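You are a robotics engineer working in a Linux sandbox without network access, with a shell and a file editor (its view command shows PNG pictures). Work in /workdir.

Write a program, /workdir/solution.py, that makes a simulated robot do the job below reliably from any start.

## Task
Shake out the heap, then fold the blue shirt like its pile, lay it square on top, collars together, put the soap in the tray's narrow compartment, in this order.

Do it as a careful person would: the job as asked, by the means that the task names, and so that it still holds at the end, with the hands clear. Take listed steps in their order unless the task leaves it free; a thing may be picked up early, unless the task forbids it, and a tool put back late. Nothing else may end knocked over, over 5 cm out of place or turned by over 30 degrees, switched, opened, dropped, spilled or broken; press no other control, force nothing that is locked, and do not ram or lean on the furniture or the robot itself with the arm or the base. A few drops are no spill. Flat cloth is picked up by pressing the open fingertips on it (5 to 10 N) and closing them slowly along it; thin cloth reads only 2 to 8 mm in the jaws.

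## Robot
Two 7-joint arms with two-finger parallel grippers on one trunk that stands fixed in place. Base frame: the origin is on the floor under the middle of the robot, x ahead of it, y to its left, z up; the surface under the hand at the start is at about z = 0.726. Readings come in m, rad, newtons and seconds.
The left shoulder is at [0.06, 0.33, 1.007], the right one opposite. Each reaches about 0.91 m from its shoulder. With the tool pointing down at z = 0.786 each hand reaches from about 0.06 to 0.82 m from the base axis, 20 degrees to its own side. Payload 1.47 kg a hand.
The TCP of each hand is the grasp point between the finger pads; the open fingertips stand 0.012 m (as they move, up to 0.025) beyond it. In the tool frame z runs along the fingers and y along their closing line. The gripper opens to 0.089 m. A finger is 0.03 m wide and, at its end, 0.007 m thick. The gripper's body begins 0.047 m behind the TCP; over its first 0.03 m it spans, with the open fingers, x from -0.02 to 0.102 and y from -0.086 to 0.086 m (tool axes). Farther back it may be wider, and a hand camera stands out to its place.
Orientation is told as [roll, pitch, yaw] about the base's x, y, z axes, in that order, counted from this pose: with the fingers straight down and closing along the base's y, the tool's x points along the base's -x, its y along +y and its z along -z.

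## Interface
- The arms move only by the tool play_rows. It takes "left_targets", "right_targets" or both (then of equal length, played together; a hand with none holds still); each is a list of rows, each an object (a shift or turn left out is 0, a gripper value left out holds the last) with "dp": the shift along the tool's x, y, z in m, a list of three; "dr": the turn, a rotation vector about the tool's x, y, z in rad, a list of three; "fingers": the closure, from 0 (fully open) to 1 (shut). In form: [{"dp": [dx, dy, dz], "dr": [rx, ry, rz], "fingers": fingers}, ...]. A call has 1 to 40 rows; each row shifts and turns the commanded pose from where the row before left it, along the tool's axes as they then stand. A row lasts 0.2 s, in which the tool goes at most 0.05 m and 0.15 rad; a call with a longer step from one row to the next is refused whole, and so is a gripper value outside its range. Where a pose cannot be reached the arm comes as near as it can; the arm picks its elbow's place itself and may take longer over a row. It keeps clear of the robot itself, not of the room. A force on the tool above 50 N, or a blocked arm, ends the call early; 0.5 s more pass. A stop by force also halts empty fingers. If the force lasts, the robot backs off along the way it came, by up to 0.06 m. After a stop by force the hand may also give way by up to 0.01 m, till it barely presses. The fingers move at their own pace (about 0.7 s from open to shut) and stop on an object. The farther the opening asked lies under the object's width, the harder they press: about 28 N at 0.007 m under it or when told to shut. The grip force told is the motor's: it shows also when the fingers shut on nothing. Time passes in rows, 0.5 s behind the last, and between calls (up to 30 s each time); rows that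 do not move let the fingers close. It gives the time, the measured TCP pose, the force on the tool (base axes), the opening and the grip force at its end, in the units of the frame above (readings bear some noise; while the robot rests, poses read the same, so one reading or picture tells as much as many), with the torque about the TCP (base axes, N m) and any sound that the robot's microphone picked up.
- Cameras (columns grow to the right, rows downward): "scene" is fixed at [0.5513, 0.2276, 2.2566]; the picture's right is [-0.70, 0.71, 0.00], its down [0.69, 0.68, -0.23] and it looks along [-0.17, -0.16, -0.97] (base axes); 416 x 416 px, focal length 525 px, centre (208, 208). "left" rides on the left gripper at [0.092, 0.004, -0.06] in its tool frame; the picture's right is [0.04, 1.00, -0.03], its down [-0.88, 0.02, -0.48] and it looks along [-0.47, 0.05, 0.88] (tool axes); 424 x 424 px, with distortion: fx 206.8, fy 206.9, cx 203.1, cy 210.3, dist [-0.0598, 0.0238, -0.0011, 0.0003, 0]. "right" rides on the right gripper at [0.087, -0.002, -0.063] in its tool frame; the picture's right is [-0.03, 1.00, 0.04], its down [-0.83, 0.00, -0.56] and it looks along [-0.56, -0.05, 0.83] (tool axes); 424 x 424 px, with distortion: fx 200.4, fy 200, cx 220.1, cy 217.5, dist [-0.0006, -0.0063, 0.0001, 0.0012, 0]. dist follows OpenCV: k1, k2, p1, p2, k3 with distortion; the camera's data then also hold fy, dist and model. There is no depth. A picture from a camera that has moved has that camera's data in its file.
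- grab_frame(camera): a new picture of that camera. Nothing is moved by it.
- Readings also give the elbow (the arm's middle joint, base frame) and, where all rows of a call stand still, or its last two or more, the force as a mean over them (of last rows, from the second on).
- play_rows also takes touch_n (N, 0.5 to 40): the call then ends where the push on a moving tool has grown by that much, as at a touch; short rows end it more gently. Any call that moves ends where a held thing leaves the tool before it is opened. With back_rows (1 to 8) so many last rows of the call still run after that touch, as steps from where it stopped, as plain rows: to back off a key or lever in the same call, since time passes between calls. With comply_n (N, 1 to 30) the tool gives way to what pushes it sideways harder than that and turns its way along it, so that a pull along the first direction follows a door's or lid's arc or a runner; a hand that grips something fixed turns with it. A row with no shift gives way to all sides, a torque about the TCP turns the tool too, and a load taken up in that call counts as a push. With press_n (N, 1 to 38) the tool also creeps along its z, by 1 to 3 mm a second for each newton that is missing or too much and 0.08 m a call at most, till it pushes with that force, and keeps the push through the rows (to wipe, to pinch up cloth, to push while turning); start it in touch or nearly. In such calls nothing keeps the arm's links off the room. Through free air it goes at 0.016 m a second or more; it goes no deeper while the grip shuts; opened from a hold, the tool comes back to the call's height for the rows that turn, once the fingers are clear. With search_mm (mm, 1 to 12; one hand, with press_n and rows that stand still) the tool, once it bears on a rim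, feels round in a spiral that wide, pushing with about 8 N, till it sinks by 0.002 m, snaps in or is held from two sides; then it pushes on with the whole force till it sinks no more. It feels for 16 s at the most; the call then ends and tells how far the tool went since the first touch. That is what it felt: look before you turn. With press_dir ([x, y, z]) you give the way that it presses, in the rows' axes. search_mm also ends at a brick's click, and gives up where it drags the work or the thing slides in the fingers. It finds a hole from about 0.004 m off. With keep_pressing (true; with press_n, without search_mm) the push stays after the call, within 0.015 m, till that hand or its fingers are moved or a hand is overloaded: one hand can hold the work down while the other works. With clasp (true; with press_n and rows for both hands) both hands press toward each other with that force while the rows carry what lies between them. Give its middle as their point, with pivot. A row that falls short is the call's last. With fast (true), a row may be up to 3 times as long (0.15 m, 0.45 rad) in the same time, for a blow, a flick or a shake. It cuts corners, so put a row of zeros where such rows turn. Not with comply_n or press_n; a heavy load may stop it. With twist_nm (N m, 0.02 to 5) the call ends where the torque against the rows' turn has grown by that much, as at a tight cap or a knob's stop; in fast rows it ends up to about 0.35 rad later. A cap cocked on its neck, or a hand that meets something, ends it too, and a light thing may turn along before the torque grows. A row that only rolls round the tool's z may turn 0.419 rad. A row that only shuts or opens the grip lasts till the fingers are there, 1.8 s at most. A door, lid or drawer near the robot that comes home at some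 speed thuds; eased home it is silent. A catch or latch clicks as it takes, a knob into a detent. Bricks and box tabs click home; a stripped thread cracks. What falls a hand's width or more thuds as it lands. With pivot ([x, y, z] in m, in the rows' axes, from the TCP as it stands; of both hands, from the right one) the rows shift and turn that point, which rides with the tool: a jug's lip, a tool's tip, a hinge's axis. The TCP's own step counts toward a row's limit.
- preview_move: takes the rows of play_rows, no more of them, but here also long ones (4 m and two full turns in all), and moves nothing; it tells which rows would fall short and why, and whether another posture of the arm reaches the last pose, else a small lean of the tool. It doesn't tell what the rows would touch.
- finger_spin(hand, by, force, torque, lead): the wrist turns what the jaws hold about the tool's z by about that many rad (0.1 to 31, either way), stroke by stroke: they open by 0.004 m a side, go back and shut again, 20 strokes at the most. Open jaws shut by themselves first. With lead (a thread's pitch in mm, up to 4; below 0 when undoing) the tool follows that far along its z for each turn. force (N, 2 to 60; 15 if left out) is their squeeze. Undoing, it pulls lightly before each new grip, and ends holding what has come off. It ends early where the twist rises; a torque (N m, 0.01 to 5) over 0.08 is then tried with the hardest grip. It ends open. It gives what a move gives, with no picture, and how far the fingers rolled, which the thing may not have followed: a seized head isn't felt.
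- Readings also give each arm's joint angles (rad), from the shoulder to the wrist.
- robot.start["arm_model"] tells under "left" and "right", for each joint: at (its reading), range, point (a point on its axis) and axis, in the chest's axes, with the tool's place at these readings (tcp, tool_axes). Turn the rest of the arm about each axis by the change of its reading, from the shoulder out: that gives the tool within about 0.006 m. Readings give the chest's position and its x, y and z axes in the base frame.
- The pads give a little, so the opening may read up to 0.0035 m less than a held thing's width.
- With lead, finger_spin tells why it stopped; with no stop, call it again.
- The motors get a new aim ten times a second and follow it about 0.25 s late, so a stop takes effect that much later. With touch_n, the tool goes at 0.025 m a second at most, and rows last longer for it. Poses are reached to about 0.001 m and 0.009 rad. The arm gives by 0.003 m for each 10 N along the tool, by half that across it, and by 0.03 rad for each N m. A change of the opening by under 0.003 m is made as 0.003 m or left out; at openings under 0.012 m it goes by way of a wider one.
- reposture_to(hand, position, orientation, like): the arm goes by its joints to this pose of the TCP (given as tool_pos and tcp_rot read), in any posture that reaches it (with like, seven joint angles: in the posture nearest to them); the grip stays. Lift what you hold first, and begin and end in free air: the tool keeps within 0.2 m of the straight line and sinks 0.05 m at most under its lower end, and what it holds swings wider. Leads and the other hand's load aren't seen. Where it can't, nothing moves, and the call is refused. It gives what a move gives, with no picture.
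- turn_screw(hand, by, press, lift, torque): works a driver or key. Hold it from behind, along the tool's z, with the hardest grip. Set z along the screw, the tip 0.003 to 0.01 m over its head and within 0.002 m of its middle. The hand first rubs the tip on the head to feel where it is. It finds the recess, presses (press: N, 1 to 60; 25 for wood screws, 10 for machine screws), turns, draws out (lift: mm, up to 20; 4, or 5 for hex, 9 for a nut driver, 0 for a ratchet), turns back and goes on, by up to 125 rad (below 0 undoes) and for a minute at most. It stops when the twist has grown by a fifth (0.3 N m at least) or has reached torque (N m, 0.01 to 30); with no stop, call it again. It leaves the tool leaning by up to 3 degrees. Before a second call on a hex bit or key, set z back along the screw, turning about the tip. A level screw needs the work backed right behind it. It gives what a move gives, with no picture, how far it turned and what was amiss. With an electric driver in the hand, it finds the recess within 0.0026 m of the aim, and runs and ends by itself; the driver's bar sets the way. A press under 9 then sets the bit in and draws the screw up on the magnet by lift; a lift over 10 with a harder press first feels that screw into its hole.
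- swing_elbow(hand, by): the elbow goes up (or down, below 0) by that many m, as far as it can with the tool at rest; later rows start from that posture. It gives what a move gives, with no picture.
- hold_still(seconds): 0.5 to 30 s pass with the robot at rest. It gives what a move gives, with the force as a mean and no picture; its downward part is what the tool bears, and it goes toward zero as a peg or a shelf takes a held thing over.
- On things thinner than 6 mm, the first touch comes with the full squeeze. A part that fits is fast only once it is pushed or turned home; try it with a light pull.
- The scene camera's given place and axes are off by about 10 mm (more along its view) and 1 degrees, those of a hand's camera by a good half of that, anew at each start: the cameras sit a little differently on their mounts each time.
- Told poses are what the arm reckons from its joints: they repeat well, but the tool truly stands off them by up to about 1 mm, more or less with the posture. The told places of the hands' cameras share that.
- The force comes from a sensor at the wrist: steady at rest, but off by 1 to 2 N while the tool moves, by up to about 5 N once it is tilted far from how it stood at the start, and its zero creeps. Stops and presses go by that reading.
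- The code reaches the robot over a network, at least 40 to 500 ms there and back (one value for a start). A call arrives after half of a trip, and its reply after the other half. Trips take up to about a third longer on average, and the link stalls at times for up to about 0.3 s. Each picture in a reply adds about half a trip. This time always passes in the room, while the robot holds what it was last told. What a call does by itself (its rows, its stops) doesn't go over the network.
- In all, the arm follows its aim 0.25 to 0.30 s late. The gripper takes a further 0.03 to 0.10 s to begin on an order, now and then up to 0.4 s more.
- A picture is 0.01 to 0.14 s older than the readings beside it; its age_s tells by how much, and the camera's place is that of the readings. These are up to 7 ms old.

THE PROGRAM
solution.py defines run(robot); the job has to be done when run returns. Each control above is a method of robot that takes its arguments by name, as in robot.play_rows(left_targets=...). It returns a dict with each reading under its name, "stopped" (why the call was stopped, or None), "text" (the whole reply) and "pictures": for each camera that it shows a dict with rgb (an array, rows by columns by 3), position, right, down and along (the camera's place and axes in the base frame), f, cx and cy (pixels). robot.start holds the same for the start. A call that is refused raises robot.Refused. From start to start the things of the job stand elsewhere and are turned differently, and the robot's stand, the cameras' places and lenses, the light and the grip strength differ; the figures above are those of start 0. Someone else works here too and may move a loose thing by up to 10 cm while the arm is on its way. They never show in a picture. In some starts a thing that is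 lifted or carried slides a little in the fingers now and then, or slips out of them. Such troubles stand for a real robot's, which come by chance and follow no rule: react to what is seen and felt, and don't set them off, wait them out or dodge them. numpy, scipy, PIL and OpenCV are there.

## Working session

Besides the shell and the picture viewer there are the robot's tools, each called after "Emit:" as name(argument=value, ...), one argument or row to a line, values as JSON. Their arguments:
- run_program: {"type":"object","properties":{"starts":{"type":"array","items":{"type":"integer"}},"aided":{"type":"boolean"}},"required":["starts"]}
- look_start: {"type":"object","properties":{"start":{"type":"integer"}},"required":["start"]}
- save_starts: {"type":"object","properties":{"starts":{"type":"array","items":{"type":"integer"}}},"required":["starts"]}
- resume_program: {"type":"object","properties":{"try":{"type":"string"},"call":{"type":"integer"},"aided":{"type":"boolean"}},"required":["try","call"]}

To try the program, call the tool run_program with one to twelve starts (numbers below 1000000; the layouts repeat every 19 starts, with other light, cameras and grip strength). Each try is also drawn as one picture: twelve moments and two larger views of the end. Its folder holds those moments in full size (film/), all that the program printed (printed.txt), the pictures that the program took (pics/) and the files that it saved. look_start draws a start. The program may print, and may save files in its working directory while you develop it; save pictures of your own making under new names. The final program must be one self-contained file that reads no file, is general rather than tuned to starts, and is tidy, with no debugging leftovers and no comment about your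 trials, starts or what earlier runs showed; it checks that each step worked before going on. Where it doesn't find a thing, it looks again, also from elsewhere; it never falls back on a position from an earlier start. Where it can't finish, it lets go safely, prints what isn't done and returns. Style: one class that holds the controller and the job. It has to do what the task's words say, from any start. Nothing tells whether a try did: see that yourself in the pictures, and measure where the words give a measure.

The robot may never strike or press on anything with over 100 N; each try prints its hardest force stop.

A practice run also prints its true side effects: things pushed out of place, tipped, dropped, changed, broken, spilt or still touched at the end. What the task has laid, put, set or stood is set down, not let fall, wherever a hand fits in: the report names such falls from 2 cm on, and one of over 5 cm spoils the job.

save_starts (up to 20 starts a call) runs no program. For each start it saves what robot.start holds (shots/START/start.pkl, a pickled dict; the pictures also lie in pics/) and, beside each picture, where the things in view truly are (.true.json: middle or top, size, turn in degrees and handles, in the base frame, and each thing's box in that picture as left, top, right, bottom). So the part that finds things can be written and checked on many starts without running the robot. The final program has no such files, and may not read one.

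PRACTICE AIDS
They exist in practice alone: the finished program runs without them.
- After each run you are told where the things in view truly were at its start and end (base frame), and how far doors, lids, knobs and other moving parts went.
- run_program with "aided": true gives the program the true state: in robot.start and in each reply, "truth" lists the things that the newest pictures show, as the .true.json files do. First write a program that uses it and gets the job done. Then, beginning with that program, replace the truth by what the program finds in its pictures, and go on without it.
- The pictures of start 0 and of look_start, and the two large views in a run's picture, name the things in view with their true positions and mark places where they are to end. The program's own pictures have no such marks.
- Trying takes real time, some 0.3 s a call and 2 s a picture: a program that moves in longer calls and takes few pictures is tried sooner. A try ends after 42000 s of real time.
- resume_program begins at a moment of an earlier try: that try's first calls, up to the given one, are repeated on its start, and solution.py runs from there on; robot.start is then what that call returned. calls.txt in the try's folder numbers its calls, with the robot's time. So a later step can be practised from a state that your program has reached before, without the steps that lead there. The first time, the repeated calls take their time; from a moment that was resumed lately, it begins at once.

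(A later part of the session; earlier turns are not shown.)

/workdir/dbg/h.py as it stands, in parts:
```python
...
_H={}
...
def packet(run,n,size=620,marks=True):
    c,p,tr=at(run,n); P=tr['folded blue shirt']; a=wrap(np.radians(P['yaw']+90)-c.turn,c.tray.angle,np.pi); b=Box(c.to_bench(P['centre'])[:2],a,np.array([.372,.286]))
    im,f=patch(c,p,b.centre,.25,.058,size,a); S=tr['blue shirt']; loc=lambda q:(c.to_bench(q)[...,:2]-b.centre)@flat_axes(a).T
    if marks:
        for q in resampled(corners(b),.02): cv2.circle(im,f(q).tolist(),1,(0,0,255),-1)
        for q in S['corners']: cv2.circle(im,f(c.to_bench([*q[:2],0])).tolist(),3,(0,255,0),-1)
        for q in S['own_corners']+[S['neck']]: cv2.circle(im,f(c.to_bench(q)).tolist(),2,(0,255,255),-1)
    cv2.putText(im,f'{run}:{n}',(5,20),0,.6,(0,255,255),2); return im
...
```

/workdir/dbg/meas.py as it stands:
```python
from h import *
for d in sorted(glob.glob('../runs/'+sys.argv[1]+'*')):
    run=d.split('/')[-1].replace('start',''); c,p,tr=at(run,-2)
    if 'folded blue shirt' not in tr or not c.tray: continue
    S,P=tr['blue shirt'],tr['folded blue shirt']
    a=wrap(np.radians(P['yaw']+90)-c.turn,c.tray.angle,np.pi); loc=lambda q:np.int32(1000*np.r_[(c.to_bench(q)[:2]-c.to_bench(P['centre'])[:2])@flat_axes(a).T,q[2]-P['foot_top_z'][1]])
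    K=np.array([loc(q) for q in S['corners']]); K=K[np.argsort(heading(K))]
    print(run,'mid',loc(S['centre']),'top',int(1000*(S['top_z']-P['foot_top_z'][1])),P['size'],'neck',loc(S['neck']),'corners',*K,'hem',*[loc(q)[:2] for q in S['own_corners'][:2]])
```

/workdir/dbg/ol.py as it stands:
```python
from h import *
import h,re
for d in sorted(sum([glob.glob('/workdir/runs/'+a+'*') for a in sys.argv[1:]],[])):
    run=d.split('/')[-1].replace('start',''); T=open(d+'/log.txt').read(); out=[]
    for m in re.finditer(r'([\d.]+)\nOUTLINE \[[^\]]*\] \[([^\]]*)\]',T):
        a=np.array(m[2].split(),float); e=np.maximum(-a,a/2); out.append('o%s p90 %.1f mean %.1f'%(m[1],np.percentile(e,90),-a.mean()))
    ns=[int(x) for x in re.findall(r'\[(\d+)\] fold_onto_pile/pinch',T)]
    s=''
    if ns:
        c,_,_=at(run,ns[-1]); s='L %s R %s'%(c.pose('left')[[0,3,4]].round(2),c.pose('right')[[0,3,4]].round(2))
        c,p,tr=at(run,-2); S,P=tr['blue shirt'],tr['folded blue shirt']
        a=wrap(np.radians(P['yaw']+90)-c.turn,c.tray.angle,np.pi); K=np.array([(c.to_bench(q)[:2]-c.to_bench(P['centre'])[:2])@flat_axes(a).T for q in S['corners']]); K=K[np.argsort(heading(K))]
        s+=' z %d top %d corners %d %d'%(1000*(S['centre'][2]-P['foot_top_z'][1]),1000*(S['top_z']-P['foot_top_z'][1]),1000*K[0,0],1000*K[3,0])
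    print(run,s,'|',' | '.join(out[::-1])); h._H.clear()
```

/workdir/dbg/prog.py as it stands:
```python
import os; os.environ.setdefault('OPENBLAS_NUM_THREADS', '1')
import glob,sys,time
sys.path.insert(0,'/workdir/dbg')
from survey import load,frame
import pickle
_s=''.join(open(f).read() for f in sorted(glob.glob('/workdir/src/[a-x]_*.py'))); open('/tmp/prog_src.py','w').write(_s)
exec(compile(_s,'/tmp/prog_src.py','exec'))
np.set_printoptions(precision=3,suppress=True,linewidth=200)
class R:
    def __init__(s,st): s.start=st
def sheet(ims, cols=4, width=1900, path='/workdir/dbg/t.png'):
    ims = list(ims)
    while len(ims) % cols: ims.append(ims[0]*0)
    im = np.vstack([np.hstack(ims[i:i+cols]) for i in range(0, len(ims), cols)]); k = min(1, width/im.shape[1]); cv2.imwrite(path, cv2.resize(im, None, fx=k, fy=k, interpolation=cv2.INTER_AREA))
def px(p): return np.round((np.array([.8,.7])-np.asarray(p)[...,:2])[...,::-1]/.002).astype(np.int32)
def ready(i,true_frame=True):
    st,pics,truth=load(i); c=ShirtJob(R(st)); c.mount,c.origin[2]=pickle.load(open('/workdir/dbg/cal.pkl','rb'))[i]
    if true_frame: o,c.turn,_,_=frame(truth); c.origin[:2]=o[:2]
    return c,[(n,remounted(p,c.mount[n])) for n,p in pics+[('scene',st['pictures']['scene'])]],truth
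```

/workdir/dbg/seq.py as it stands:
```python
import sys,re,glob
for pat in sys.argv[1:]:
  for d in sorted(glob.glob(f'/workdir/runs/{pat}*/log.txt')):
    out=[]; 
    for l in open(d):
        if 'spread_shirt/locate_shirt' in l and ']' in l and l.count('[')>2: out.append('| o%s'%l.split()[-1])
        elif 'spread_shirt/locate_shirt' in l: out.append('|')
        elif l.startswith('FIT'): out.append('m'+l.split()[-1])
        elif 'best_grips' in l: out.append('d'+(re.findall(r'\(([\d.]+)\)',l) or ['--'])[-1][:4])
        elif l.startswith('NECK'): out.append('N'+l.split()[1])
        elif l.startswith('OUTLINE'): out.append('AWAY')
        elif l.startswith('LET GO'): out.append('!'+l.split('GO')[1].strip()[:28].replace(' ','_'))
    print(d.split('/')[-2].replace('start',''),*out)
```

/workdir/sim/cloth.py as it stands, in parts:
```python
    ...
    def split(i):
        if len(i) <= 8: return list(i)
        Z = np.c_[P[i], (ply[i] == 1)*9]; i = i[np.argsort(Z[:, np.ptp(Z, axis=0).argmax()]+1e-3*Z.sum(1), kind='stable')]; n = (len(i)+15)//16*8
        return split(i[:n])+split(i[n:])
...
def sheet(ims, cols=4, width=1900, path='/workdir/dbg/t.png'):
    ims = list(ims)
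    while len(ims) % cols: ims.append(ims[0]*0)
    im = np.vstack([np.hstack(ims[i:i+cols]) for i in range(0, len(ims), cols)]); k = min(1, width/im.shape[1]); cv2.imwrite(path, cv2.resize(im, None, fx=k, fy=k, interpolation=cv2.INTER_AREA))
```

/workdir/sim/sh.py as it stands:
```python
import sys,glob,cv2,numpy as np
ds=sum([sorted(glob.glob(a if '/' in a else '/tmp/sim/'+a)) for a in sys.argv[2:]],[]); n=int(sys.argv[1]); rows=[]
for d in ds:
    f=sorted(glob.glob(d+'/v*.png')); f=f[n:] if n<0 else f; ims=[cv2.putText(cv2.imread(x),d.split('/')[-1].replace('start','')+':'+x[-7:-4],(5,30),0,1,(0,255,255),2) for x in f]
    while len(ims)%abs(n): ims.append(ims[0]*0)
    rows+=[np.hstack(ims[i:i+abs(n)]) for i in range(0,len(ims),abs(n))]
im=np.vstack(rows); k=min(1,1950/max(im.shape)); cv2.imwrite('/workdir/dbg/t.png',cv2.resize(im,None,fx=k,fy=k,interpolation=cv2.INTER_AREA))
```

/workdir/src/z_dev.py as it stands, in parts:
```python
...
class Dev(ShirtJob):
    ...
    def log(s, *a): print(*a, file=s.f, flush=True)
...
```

```bash
cd /workdir; python3 dbg/seq.py 031; grep -l Traceback runs/031*/log.txt; cat runs/031*/printed.txt; grep PAT runs/031*/log.txt | cut -c14-; cd dbg; python3 meas.py 031; python3 ol.py 031; python3 - <<'E'
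from h import *
import h,re
ims=[]
for d in sorted(glob.glob('/workdir/runs/031*')):
    m=re.search(r'PAT before (\d+)',open(d+'/log.txt').read())
    if m: ims.append(packet(d.split('/')[-1].replace('start',''),int(m[1]),480)); h._H.clear()
sheet(ims,4)
E
```

```text
031_139 | o0.12 | o0.64 m0.22 d0.06 | o0.77 m0.35 d0.03 N0.64 | o0.89 AWAY N0.65
031_140 | o0.12 | o0.61 m0.23 d0.08 | o0.76 m0.35 d0.05 N0.63 | o0.88 AWAY N0.58 !stopped_in_row_5_(left_hand)
031_141 !the_soap_is_not_in_the_jaws | o0.12 | o0.67 m0.25 d0.08 | o0.74 m0.42 d0.11 N0.72 | o0.89 AWAY N0.59
031_142 | o0.12 | o0.64 m0.27 d0.06 | o0.82 m0.30 d0.06 N0.14 | o0.84 m0.24 d0.04 N0.74 | o0.87 AWAY N0.76
031_143 | o0.12 | o0.55 m0.40 d0.11 | o0.82 m0.27 d0.06 N0.70 | o0.88 AWAY N0.73
031_144 | o0.12 | o0.65 m0.25 d0.08 | o0.77 m0.43 d0.09 N0.67 | o0.9 AWAY N0.68
031_145 !stopped_in_row_5_(left_hand) !the_soap_does_not_come_down !the_soap_does_not_come_down !stopped_in_row_4_(left_hand) !stopped_in_row_4_(left_hand) !the_soap_does_not_come_down !the_soap_does_not_come_down !the_soap_does_not_come_down !the_soap_does_not_come_down | o0.21 | o0.4 | o0.55 m0.28 d0.05 | o0.44 m0.78 | o0.64 m0.30 d0.05 | o0.86 m0.23 d0.03 N0.62 | o0.88 AWAY N0.48 !stopped_in_row_7_(left_hand)
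031_152 | o0.12 | o0.63 m0.24 d0.06 | o0.75 m0.39 d0.13 N0.68 | o0.88 AWAY | o0.56 m0.29 d0.02 | o0.79 m0.37 d0.17 | o0.74 m0.39 d0.15 | o0.78 m0.27 d0.05 N0.68 | o0.86 AWAY | o0.47 m0.59 | o0.6 m0.31 d0.05 | o0.75 m0.42 d0.13 N0.06 | o0.77 m0.36 d0.11 N0.69 | o0.86 AWAY N0.70 !the_soap_is_not_in_the_jaws !stopped_in_row_8_(right_hand
031_154 | o0.12 | o0.64 m0.19 d0.04 | o0.76 m0.37 d0.08 N0.67 | o0.88 AWAY | o0.56 m0.34 d0.04 | o0.77 m0.34 d0.11 N0.60 | o0.87 AWAY | o0.57 m0.29 d0.03 | o0.75 m0.39 d0.17 | o0.73 m0.42 d0.11 N0.09 | o0.72 m0.41 d0.10 N0.64 | o0.8 AWAY | o0.55 m0.29 d0.07 | o0.8 m0.38 d0.13 N0.63 | o0.88 AWAY N0.54
031_156 | o0.13 | o0.65 m0.30 d-- | o0.62 m0.23 d0.02 | o0.74 m0.40 d0.17 | o0.7 m0.47 d0.17 | o0.8 m0.28 d0.06 N0.17 | o0.56 m0.24 d0.04 | o0.49 m0.78 | o0.55 m0.39 d0.04 | o0.59 m0.43 d0.03 | o0.68 m0.41 d0.02 N0.12 | o0.64 m0.38 d0.04 | o0.51 m0.42 d0.03 | o0.84 m0.36 d0.08 N0.21 | o0.81 m0.32 d0.07 N0.57 | o0.88 AWAY N0.64 !the_soap_is_not_in_the_jaws
031_167 | o0.13 | o0.62 m0.23 d0.08 | o0.82 m0.25 d0.02 N0.14 | o0.86 m0.26 d0.04 N0.80 | o0.88 AWAY N0.71
031_169 !the_soap_is_not_in_the_jaws | o0.12 | o0.67 m0.25 d0.07 | o0.75 m0.40 d0.08 N0.63 | o0.89 AWAY N0.62
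t139/log.txt:PAT before 235 0.816 0.784 [0.797, 0.793, 0.778, 0.784]
t139/log.txt:PAT after 261 0.806 0.783 [0.79, 0.78, 0.777, 0.782]
t140/log.txt:PAT before 247 0.84 0.791 [0.801, 0.792, 0.786, 0.794]
t140/log.txt:PAT after 273 0.825 0.788 [0.797, 0.79, 0.785, 0.791]
t141/log.txt:PAT before 245 0.838 0.795 [0.794, 0.804, 0.801, 0.804]
t141/log.txt:PAT after 271 0.819 0.793 [0.785, 0.791, 0.801, 0.802]
t142/log.txt:PAT before 251 0.83 0.789 [0.805, 0.81, 0.799, 0.789]
t142/log.txt:PAT after 252 0.83 0.789 [0.805, 0.81, 0.799, 0.789]
t143/log.txt:PAT before 230 0.83 0.792 [0.82, 0.806, 0.803, 0.789]
t143/log.txt:PAT after 231 0.83 0.792 [0.82, 0.806, 0.803, 0.789]
t144/log.txt:PAT before 230 0.828 0.797 [0.816, 0.804, 0.798, 0.805]
t144/log.txt:PAT after 231 0.828 0.797 [0.816, 0.804, 0.798, 0.805]
t145/log.txt:PAT before 435 0.831 0.786 [0.811, 0.799, 0.791, 0.775]
t145/log.txt:PAT after 436 0.831 0.786 [0.811, 0.799, 0.791, 0.775]
t152/log.txt:PAT before 433 0.822 0.782 [0.795, 0.801, 0.781, 0.799]
t152/log.txt:PAT after 434 0.822 0.782 [0.795, 0.801, 0.781, 0.799]
t154/log.txt:PAT before 427 0.818 0.785 [0.796, 0.806, 0.781, 0.79]
t154/log.txt:PAT after 453 0.806 0.783 [0.783, 0.79, 0.781, 0.789]
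t156/log.txt:PAT before 464 0.832 0.793 [0.816, 0.812, 0.791, 0.801]
t156/log.txt:PAT after 465 0.832 0.793 [0.816, 0.812, 0.791, 0.801]
t167/log.txt:PAT before 251 0.808 0.778 [0.791, 0.788, 0.779, 0.785]
t167/log.txt:PAT after 252 0.808 0.778 [0.791, 0.788, 0.779, 0.785]
t169/log.txt:PAT before 247 0.805 0.777 [0.789, 0.782, 0.771, 0.785]
t169/log.txt:PAT after 273 0.795 0.775 [0.781, 0.773, 0.771, 0.782]
031_139 mid [-14  -3  11] top 34 [0.286, 0.372, 0.02] neck [164  -3   2] corners [-166 -139    8] [ 153 -144    5] [151 134  10] [-174  133   18] hem [128  17] [104 -38]
031_140 mid [-27  -8  13] top 49 [0.286, 0.372, 0.02] neck [162   5   1] corners [-161 -155   15] [ 150 -138   10] [136 137  16] [-179  122   22] hem [109   4] [ 63 -19]
031_141 mid [-11  -1  12] top 37 [0.286, 0.372, 0.02] neck [167  -7   2] corners [-167 -126   10] [ 158 -140   20] [155 125  21] [-165  129    4] hem [127  32] [119 -33]
031_142 mid [-23   7  12] top 52 [0.286, 0.372, 0.02] neck [149   5   6] corners [-175 -117   33] [ 147 -127   22] [138 133  12] [-181  138   28] hem [113  40] [135  -5]
031_143 mid [-23   2  12] top 49 [0.286, 0.372, 0.02] neck [159  -6   2] corners [-178 -121   26] [ 158 -128   23] [135 139   9] [-190  124   39] hem [94 39] [117 -13]
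031_144 mid [-11   0  15] top 45 [0.286, 0.372, 0.02] neck [164 -13   2] corners [-149 -115   22] [ 169 -134   16] [142 132  23] [-175  121   33] hem [126  48] [115  -9]
031_145 mid [-37  12  14] top 58 [0.286, 0.372, 0.02] neck [150   8   3] corners [-177 -123   27] [ 148 -125   19] [126 140   3] [-178  132   39] hem [83 23] [94 10]
031_152 mid [-20   4  13] top 52 [0.286, 0.372, 0.02] neck [152 -10   2] corners [-182 -111   32] [ 143 -134   12] [146 127  30] [-176  130   26] hem [128  34] [116 -19]
031_154 mid [-12   2  12] top 35 [0.286, 0.372, 0.02] neck [165  -4   4] corners [-171 -132   19] [ 164 -134   10] [150 120  18] [-171  136   12] hem [141  57] [107 -31]
031_156 mid [-15   5  13] top 51 [0.286, 0.372, 0.02] neck [164  -1   2] corners [-174 -132   32] [ 165 -128   11] [131 141  21] [-173  135   35] hem [113  52] [116 -17]
031_167 mid [-17   5  10] top 40 [0.286, 0.372, 0.02] neck [161  -6   1] corners [-177 -114   23] [ 149 -134   20] [150 138  11] [-171  141   17] hem [128  36] [131 -22]
031_169 mid [-9  0 11] top 31 [0.286, 0.372, 0.02] neck [167  -1   2] corners [-160 -136    9] [ 157 -141    7] [153 132  18] [-169  134   17] hem [126  22] [115 -38]
031_139 L [ 0.14 -0.    0.  ] R [0.4  0.01 0.3 ] z 11 top 34 corners -166 -174 | o0.89 p90 6.1 mean -1.4
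031_140 L [ 0.15  0.   -0.  ] R [0.41 0.   0.27] z 13 top 49 corners -161 -179 | o0.88 p90 7.0 mean -1.0
031_141 L [0.16 0.   0.  ] R [0.42 0.   0.21] z 12 top 37 corners -167 -165 | o0.89 p90 5.0 mean -1.5
031_142 L [ 0.07 -0.   -0.  ] R [0.33 0.   0.  ] z 12 top 52 corners -175 -181 | o0.87 p90 5.1 mean 0.2
031_143 L [ 0.05  0.   -0.  ] R [ 0.3 -0.  -0. ] z 12 top 49 corners -178 -190 | o0.88 p90 6.2 mean -2.6
031_144 L [ 0.2  -0.01 -0.  ] R [0.45 0.   0.04] z 15 top 45 corners -149 -175 | o0.9 p90 6.6 mean -2.6
031_145 L [ 0.05 -0.    0.  ] R [ 0.31 -0.    0.03] z 14 top 58 corners -177 -178 | o0.88 p90 7.0 mean -0.3
031_152 L [0.14 0.   0.  ] R [0.41 0.   0.29] z 13 top 52 corners -182 -176 | o0.86 p90 9.0 mean 2.7 | o0.86 p90 11.0 mean 4.7 | o0.88 p90 12.1 mean 2.0
031_154 L [ 0.17 -0.01 -0.01] R [0.44 0.   0.28] z 12 top 35 corners -171 -171 | o0.88 p90 10.1 mean 3.4 | o0.8 p90 39.0 mean 14.3 | o0.87 p90 10.2 mean 5.0 | o0.88 p90 11.1 mean 3.8
031_156 L [ 0.05  0.   -0.01] R [0.3  0.   0.17] z 13 top 51 corners -174 -173 | o0.88 p90 8.1 mean 0.3
031_167 L [ 0.07 -0.   -0.01] R [ 0.33 -0.    0.  ] z 10 top 40 corners -177 -171 | o0.88 p90 6.0 mean -0.6
031_169 L [ 0.15 -0.    0.01] R [ 0.4 -0.   0.4] z 11 top 31 corners -160 -169 | o0.89 p90 5.1 mean -1.7
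```

View /workdir/dbg/t.png

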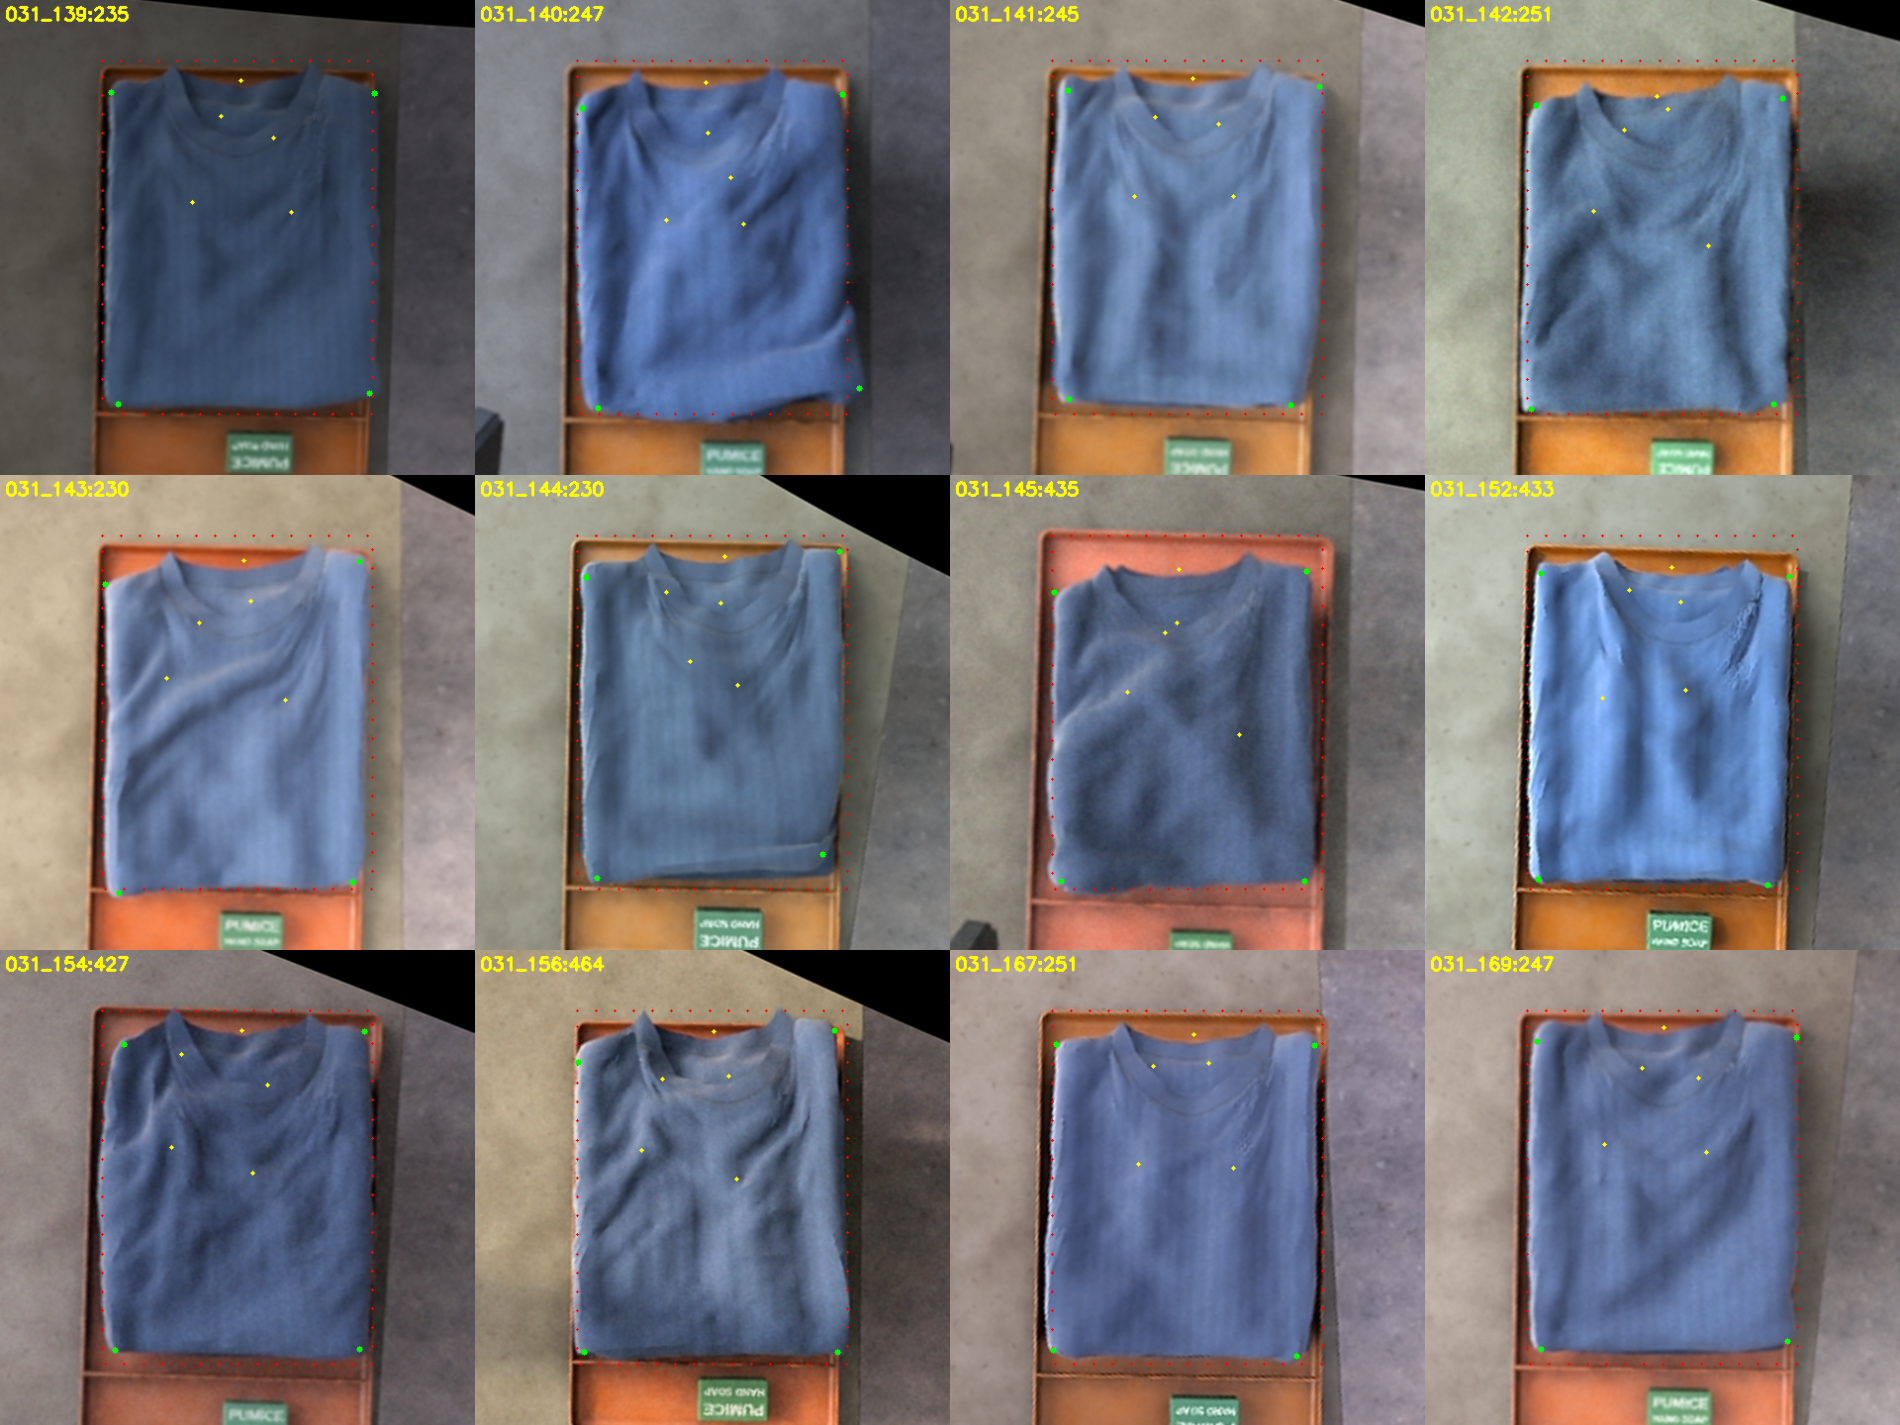

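```bash
cd /workdir; ./lg 031_145 38 175 | grep -v "reposture\|look_at" | cut -c1-150 | head -90; cd dbg; python3 - <<'E'
from h import *
import h,re
a=[];b=[]
for s in (139,140,141,154,169):
    T=open(f'/workdir/runs/031_start{s}/log.txt').read()
    a.append(packet(f'031_{s}',int(re.search(r'PAT before (\d+)',T)[1]),385)); b.append(packet(f'031_{s}',-2,385)); h._H.clear()
sheet(a+b,5)
E
grep -h "experiment/" ../runs/031_start139/log.txt | tail -27 | cut -c1-160 | sed 's/the force on the tool changed by as much as was asked; the/TOUCH/' | head -14
```

```text
 find_basket (Box(centre=([.435, .469]), angle=(6.661338147750939e-16), size=([.309, .228])), (.07800000000000001))
 find_soap Box(centre=([.102, .383]), angle=(.9803981633974485), size=([.074, .046]))
[43] clear_bench/carry_soap 4s t=69.5 l:[.101 .383 .035] w=72.0 [.1 .2 .]
[44] clear_bench/carry_soap 2s t=71.4 l:[.103 .383 .005] w=72.0 [.1 .1 -.1]
[45] clear_bench/carry_soap 2s t=73.2 l:[.103 .383 .005] w=42.8 [-. .2 -.3]
[46] clear_bench/carry_soap 2s t=74.8 row 5 (left hand): the held thing left the tool; the commanded pose is now the l:[.103 .384 .097] w=.0 [.1 .2 -.
LET GO stopped in row 5 (left hand): the held thing left the tool; the commanded pose is now the measured one
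[47] let_go/let_go 1s t=76.1 l:[.103 .383 .097] w=30.0 [-. .5 -.2] r:[.116 -.366 .542] w=88.8 [-.1 .9 -.2]
[48] let_go/let_go 1s t=78.0 l:[.103 .384 .2] w=88.8 [. . -.1] r:[.116 -.366 .542] w=88.8 [-. .9 -.2]
 find_soap Box(centre=([.101, .383]), angle=(.9833981633974485), size=([.074, .046]))
[53] clear_bench/carry_soap 4s t=93.9 l:[.101 .383 .035] w=71.6 [-.2 .2 -.4]
[54] clear_bench/carry_soap 1s t=95.7 l:[.101 .383 .006] w=71.6 [.1 .1 -.3]
[55] clear_bench/carry_soap 2s t=97.5 l:[.101 .383 .006] w=42.8 [-.2 -.1 .2]
[56] clear_bench/carry_soap 6s t=103.0 l:[.395 .469 .033] w=42.8 [.1 . -1.2]
[57] clear_bench/carry_soap 2s t=104.6 row 1 (left hand): TOUCH l:[.395 .47 .019] w=42.8 [-.1 .1 -.1]
[58] clear_bench/carry_soap 2s t=106.3 l:[.394 .47 .118] w=42.8 [.1 .3 -1.5]
LET GO the soap does not come down
[59] let_go/let_go 20s t=108.9 l:[.25 .14 .051] w=42.8 [.4 . .4] r:[.2 -.26 .5] w=88.8 [.1 .3 -.1]
[60] let_go/let_go 38s t=110.7 row 1 (left hand): TOUCH l:[.25 .139 .035] w=42.8 [.9 . 2.1]
[61] let_go/let_go 26s t=111.7 l:[.25 .14 .035] w=72.8 [.2 .4 -.2] r:[.2 -.26 .5] w=88.8 [-. .4 -.2]
[62] let_go/let_go 41s t=113.5 l:[.249 .14 .2] w=88.8 [.2 .2 -.6] r:[.2 -.26 .5] w=88.8 [-. .3 -.1]
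 find_soap None
 find_soap Box(centre=([.27, .13]), angle=(.0006018366025524191), size=([.064, .052]))
 find_soap Box(centre=([.26 , .139]), angle=(-.0023981633974475836), size=([.076, .05]))
[72] clear_bench/carry_soap 41s t=130.9 l:[.26 .138 .035] w=72.0 [.1 .1 .5]
[73] clear_bench/carry_soap 66s t=132.9 row 1 (left hand): TOUCH l:[.261 .139 .017] w=72.0 [.8 -.1 2.1]
[74] clear_bench/carry_soap 29s t=133.8 l:[.259 .139 .021] w=72.0 [.6 -.3 .5]
[75] clear_bench/carry_soap 55s t=135.5 l:[.26 .14 .022] w=46.0 [-.2 .6 1.8]
[76] clear_bench/carry_soap 102s t=139.1 l:[.397 .472 .039] w=46.0 [-.7 3.3 8.7]
[77] clear_bench/carry_soap 36s t=140.2 row 1 (left hand): TOUCH l:[.397 .474 .038] w=46.0 [-. .6 .6]
[78] clear_bench/carry_soap 50s t=141.9 l:[.397 .472 .138] w=46.0 [.4 -.2 -1.9]
LET GO the soap does not come down
[79] let_go/let_go 75s t=144.6 l:[.25 .14 .048] w=46.0 [-.3 -. -1.4] r:[.2 -.26 .5] w=88.8 [.2 .3 -.2]
[80] let_go/let_go 73s t=147.1 row 1 (left hand): TOUCH l:[.252 .14 .014] w=46.0 [-.3 -.1 1.3]
[81] let_go/let_go 35s t=148.4 l:[.251 .14 .013] w=76.0 [.2 -.8 .1] r:[.2 -.26 .5] w=88.8 [-. .3 -.1]
[82] let_go/let_go 24s t=150.2 l:[.251 .14 .201] w=88.8 [-.1 -. -.3] r:[.2 -.26 .5] w=88.8 [.1 .3 .]
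 find_soap Box(centre=([.244, .138]), angle=(-.0023981633974475836), size=([.076, .048]))
[88] clear_bench/carry_soap 7s t=164.2 l:[.245 .139 .035] w=72.0 [.2 .2 -.3]
[89] clear_bench/carry_soap 30s t=166.1 l:[.244 .138 .006] w=72.0 [.2 -.5 .8]
[90] clear_bench/carry_soap 46s t=167.9 l:[.244 .138 .008] w=43.2 [-.2 1. 2.7]
[91] clear_bench/carry_soap 29s t=169.2 row 4 (left hand): the held thing left the tool; the commanded pose is now the l:[.244 .138 .081] w=43.2 [. -.
LET GO stopped in row 4 (left hand): the held thing left the tool; the commanded pose is now the measured one
[92] let_go/let_go 39s t=171.4 l:[.25 .14 .05] w=43.2 [.2 -.2 -1.9] r:[.199 -.261 .5] w=88.8 [.3 .3 -.1]
[93] let_go/let_go 64s t=174.2 row 1 (left hand): TOUCH l:[.251 .139 .01] w=43.2 [-1. .4 2.3]
[94] let_go/let_go 31s t=175.5 l:[.25 .139 .009] w=73.2 [.2 -.3 -.3] r:[.199 -.261 .5] w=88.8 [.3 .2 -.2]
[95] let_go/let_go 27s t=177.5 l:[.25 .14 .201] w=88.8 [-.3 -. -.7] r:[.199 -.261 .5] w=88.8 [.2 .3 -.1]
 find_soap Box(centre=([.248, .138]), angle=(-.0023981633974475836), size=([.076, .048]))
[101] clear_bench/carry_soap 9s t=193.7 l:[.248 .138 .035] w=72.0 [-.1 -. -.6]
[102] clear_bench/carry_soap 35s t=195.6 l:[.248 .138 .006] w=72.0 [.4 . .6]
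[103] clear_bench/carry_soap 45s t=197.5 l:[.248 .138 .007] w=43.2 [-.2 .3 3.3]
[104] clear_bench/carry_soap 27s t=198.8 row 4 (left hand): the held thing left the tool; the commanded pose is now the l:[.247 .138 .074] w=43.2 [-.1
LET GO stopped in row 4 (left hand): the held thing left the tool; the commanded pose is now the measured one
[105] let_go/let_go 28s t=200.8 l:[.247 .138 .074] w=73.2 [. . -.5] r:[.116 -.366 .541] w=88.8 [-. .9 -.2]
[106] let_go/let_go 1s t=202.5 l:[.247 .139 .2] w=88.8 [. . -.9] r:[.116 -.366 .541] w=88.8 [.1 1.1 -.3]
 find_soap Box(centre=([.244, .134]), angle=(.11460183660255252), size=([.077, .047]))
[111] clear_bench/carry_soap 4s t=215.5 l:[.243 .133 .035] w=72.0 [-. .1 -.6]
[112] clear_bench/carry_soap 27s t=217.4 l:[.244 .134 .005] w=72.0 [.2 .1 .3]
[113] clear_bench/carry_soap 39s t=219.1 l:[.244 .134 .007] w=43.6 [.5 .5 2.8]
[114] clear_bench/carry_soap 37s t=223.4 l:[.394 .469 .029] w=43.6 [-.2 .1 -1.7]
[115] clear_bench/carry_soap 2s t=224.8 row 1 (left hand): TOUCH l:[.395 .469 .022] w=43.2 [.4 .4 -.9]
[116] clear_bench/carry_soap 2s t=226.6 l:[.395 .468 .121] w=43.2 [-.3 -.2 -2.1]
LET GO the soap does not come down
[117] let_go/let_go 10s t=229.3 l:[.251 .14 .05] w=43.2 [.4 .1 -1.5] r:[.2 -.26 .5] w=88.8 [.2 .5 -.2]
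[118] let_go/let_go 47s t=232.0 row 1 (left hand): TOUCH l:[.251 .14 .01] w=43.2 [-.3 .3 1.3]
[119] let_go/let_go 28s t=233.3 l:[.25 .14 .009] w=73.2 [-.5 -.3 -.4] r:[.2 -.26 .5] w=88.8 [.3 .6 -.3]
[120] let_go/let_go 23s t=235.2 l:[.251 .14 .2] w=88.8 [.1 . -.8] r:[.2 -.26 .5] w=88.8 [.2 .3 -.1]
 find_soap Box(centre=([.249, .139]), angle=(.0006018366025524191), size=([.074, .046]))
[126] clear_bench/carry_soap 15s t=249.8 l:[.248 .14 .035] w=72.0 [. -.1 -.5]
[127] clear_bench/carry_soap 30s t=251.7 l:[.25 .139 .005] w=72.0 [-.1 .1 .6]
[128] clear_bench/carry_soap 41s t=253.3 l:[.25 .138 .007] w=42.8 [-.7 .5 3.]
[129] clear_bench/carry_soap 30s t=257.6 l:[.394 .469 .031] w=42.8 [-.1 .1 -2.1]
[130] clear_bench/carry_soap 2s t=259.1 row 1 (left hand): TOUCH l:[.395 .469 .022] w=42.8 [-.2 .1 -1.5]
[131] clear_bench/carry_soap 2s t=260.9 l:[.394 .469 .123] w=42.8 [-.1 .1 -1.5]
LET GO the soap does not come down
[132] let_go/let_go 3s t=263.6 l:[.25 .14 .05] w=42.8 [.3 -.2 -1.7] r:[.2 -.26 .5] w=88.8 [.5 .4 .]
[133] let_go/let_go 42s t=266.3 row 1 (left hand): TOUCH l:[.251 .14 .01] w=42.8 [-.6 .4 1.3]
[134] let_go/let_go 27s t=267.6 l:[.251 .14 .009] w=72.8 [-.3 -.5 -.6] r:[.2 -.26 .5] w=88.8 [.3 .4 .1]
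[135] let_go/let_go 19s t=269.4 l:[.251 .141 .201] w=88.8 [-.1 .1 -.6] r:[.2 -.26 .5] w=88.8 [.3 .6 -.1]
 find_soap Box(centre=([.248, .139]), angle=(.0006018366025524191), size=([.076, .046]))
[141] clear_bench/carry_soap 4s t=283.3 l:[.249 .14 .035] w=71.6 [-.1 .1 -.5]
[142] clear_bench/carry_soap 28s t=285.1 l:[.248 .138 .005] w=72.0 [-.1 .2 .1]
[143] clear_bench/carry_soap 37s t=286.8 l:[.248 .138 .007] w=42.8 [-.3 .7 2.5]
[144] clear_bench/carry_soap 31s t=291.1 l:[.394 .469 .029] w=42.8 [-.4 .4 -2.1]
[145] clear_bench/carry_soap 2s t=292.6 row 1 (left hand): TOUCH l:[.395 .469 .021] w=42.8 [-.4 .6 -1.8]
[146] clear_bench/carry_soap 2s t=294.4 l:[.395 .469 .121] w=42.8 [-.2 -.2 -1.4]
LET GO the soap does not come down
[147] let_go/let_go 4s t=297.7 l:[.251 .139 .049] w=42.8 [-.1 .2 -1.6] r:[.199 -.261 .5] w=88.8 [.5 .4 -.2]
[148] let_go/let_go 47s t=300.4 row 1 (left hand): TOUCH l:[.25 .14 .01] w=42.8 [.3 .2 1.6]
[149] let_go/let_go 39s t=301.9 l:[.25 .139 .009] w=72.8 [-.3 -.3 -.4] r:[.199 -.261 .5] w=88.8 [.4 .4 -.2]
[150] let_go/let_go 25s t=303.8 l:[.25 .141 .2] w=88.8 [-.1 .1 -.6] r:[.199 -.261 .5] w=88.8 [.3 .4 -.2]
[235] pic right experiment/look_at [45, -39, 5] [42, -45, 5] [35, -36, 4] [35, -47, 6] [48, -41, 4] 0.28
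[261] pic right experiment/look_at [45, -39, 5] [42, -45, 5] [35, -36, 4] [35, -47, 5] [48, -41, 4] 0.28
```

View /workdir/dbg/t.png

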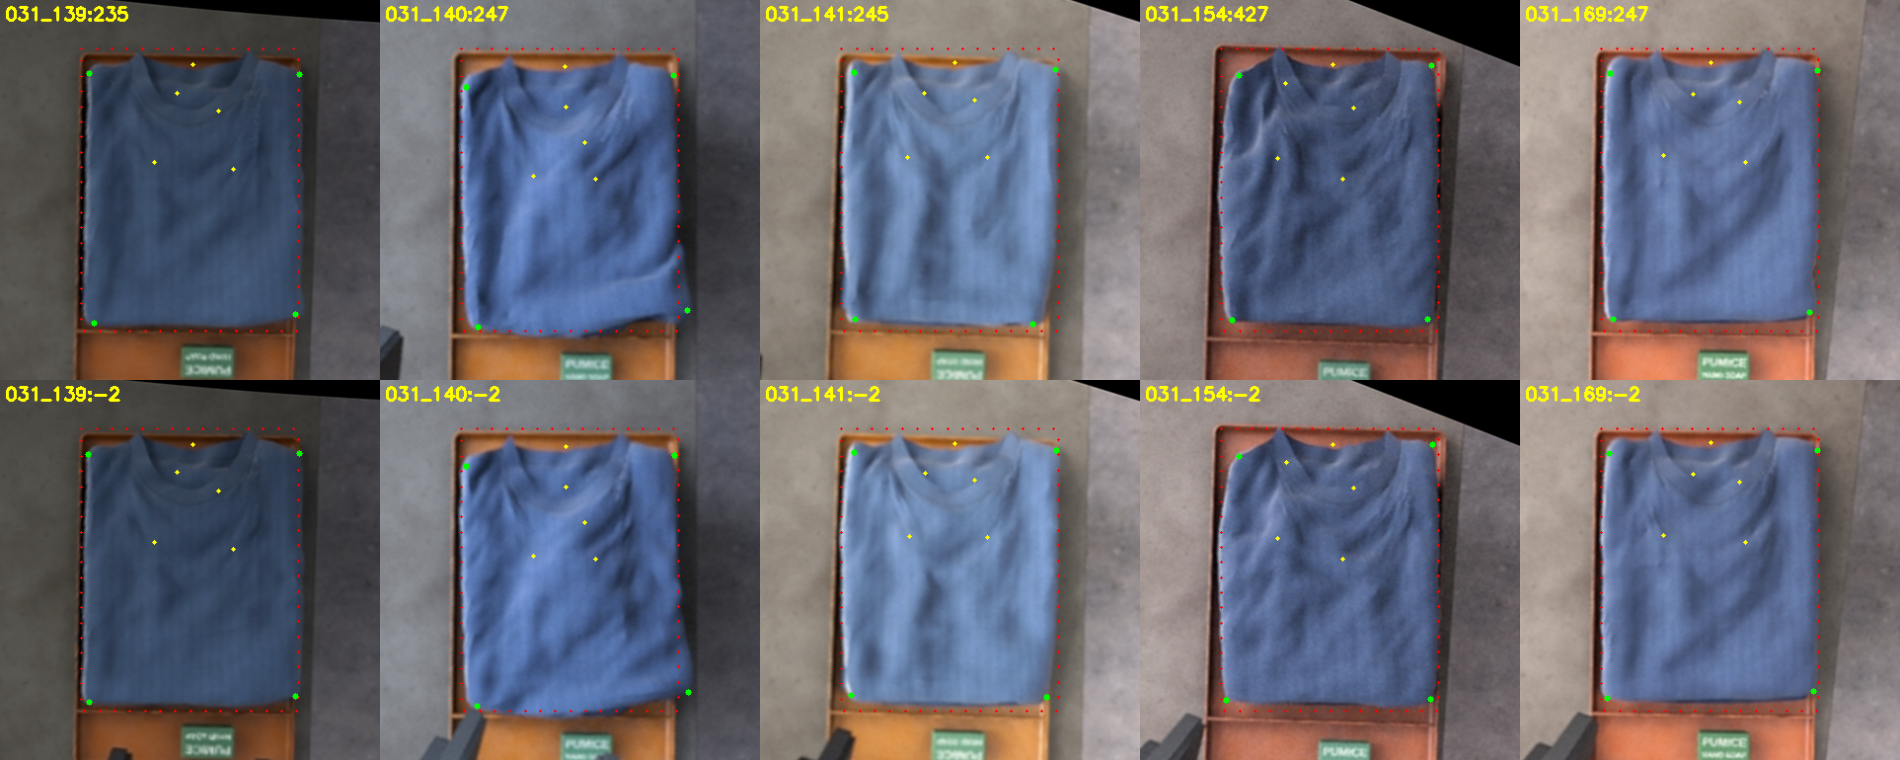

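```bash
cd /workdir; python3 sim/sh.py 6 'runs/031_start15[246]'; grep -A1 -h OUTLINE runs/031_start15[24]/log.txt | grep -v "^\[\|--" | cut -c1-250
```

```text
OUTLINE [ 0.311 -0.197  1.693] [  6   7   8   7   6   6   5   1   4   3   0   1   1  -1  -3  -5  -7  -8 -10 -12  12  10   4  -5 -12 -20   5   4   5   8   7   4   2   2  -1  -4  -4  -6  -8  -7  -7 -27 -33 -21  -8 -13  -5  -1   4
   6]
OUTLINE [ 0.286 -0.15   1.585] [  2   1   0  -3  -3  -5  -6  -8 -13  -5  -2   0   0  -3  -6  -9  -8  -7  -7  -3  -1  -4 -10 -10 -11 -15  -2   0   2   2 -11 -10 -10  -8  -5  -3  -4  -2  -3  -1  -4 -15 -14 -10  -3  -3  -2   0   3
   2]
OUTLINE [ 0.298 -0.181  1.619] [  4   4   0   1  -1  -4  -4  -5 -14  -9  -7  -5  -3   0   1   0   0   0  -2  -3   3   0  -4  -4  -6  -9  -2   3   0  -4   4   2  -2  -4  -3  -4  -2  -4  -5  -2  -4 -17 -22 -11  -2   4   3  -1   2
   3]
OUTLINE [ 0.284 -0.176  1.57 ] [  3   3   2   1   1   1  -4  -4  -3  -2   0  -3 -10 -12 -11 -10 -12 -14 -16  -9   0   0  -1  -3  -5  -3   0   3   9   9  -9  -7  -7  -7  -7  -7  -7  -9  -7  -7  -5 -12 -11  -3   1   3  -2   1   1
   3]
OUTLINE [ 0.297 -0.188  1.612] [  3   2   3  -1   0  -2  -5  -4  -2  -2   0  -4  -6  -9 -14  -9  -7 -12 -18 -10  -2  -4  -7  -9 -10  -7  -5  -2   0   8  -6  -5  -7  -8  -7  -9  -8  -9  -8  -6  -5 -14 -17  -8  -5   1  -3   3   4
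   3]
OUTLINE [ 0.284 -0.138  1.562] [ -7  -9 -10 -14 -18 -20 -25 -29 -16  -8 -15 -22 -28 -34 -39 -46 -46 -15  15  37 -36 -39 -40 -33 -43 -27 -20 -10  -1   3 -20 -18 -16 -15 -13  -9  -9 -10  -8  -4  -1   2   2   4   0   3  -2  -2  -2
  -2]
OUTLINE [ 0.306 -0.196  1.618] [  0   0  -3  -2  -2   0   0   4   1   0  -2  -6  -7 -11 -16 -14  -9 -10  -8  -5   3  -2  -6  -6 -10  -6  -2   5   9   9  -7  -6  -6  -5  -5  -6  -6  -5  -3  -2  -8 -21 -17   0   7   2   2   4   6
   3]
```

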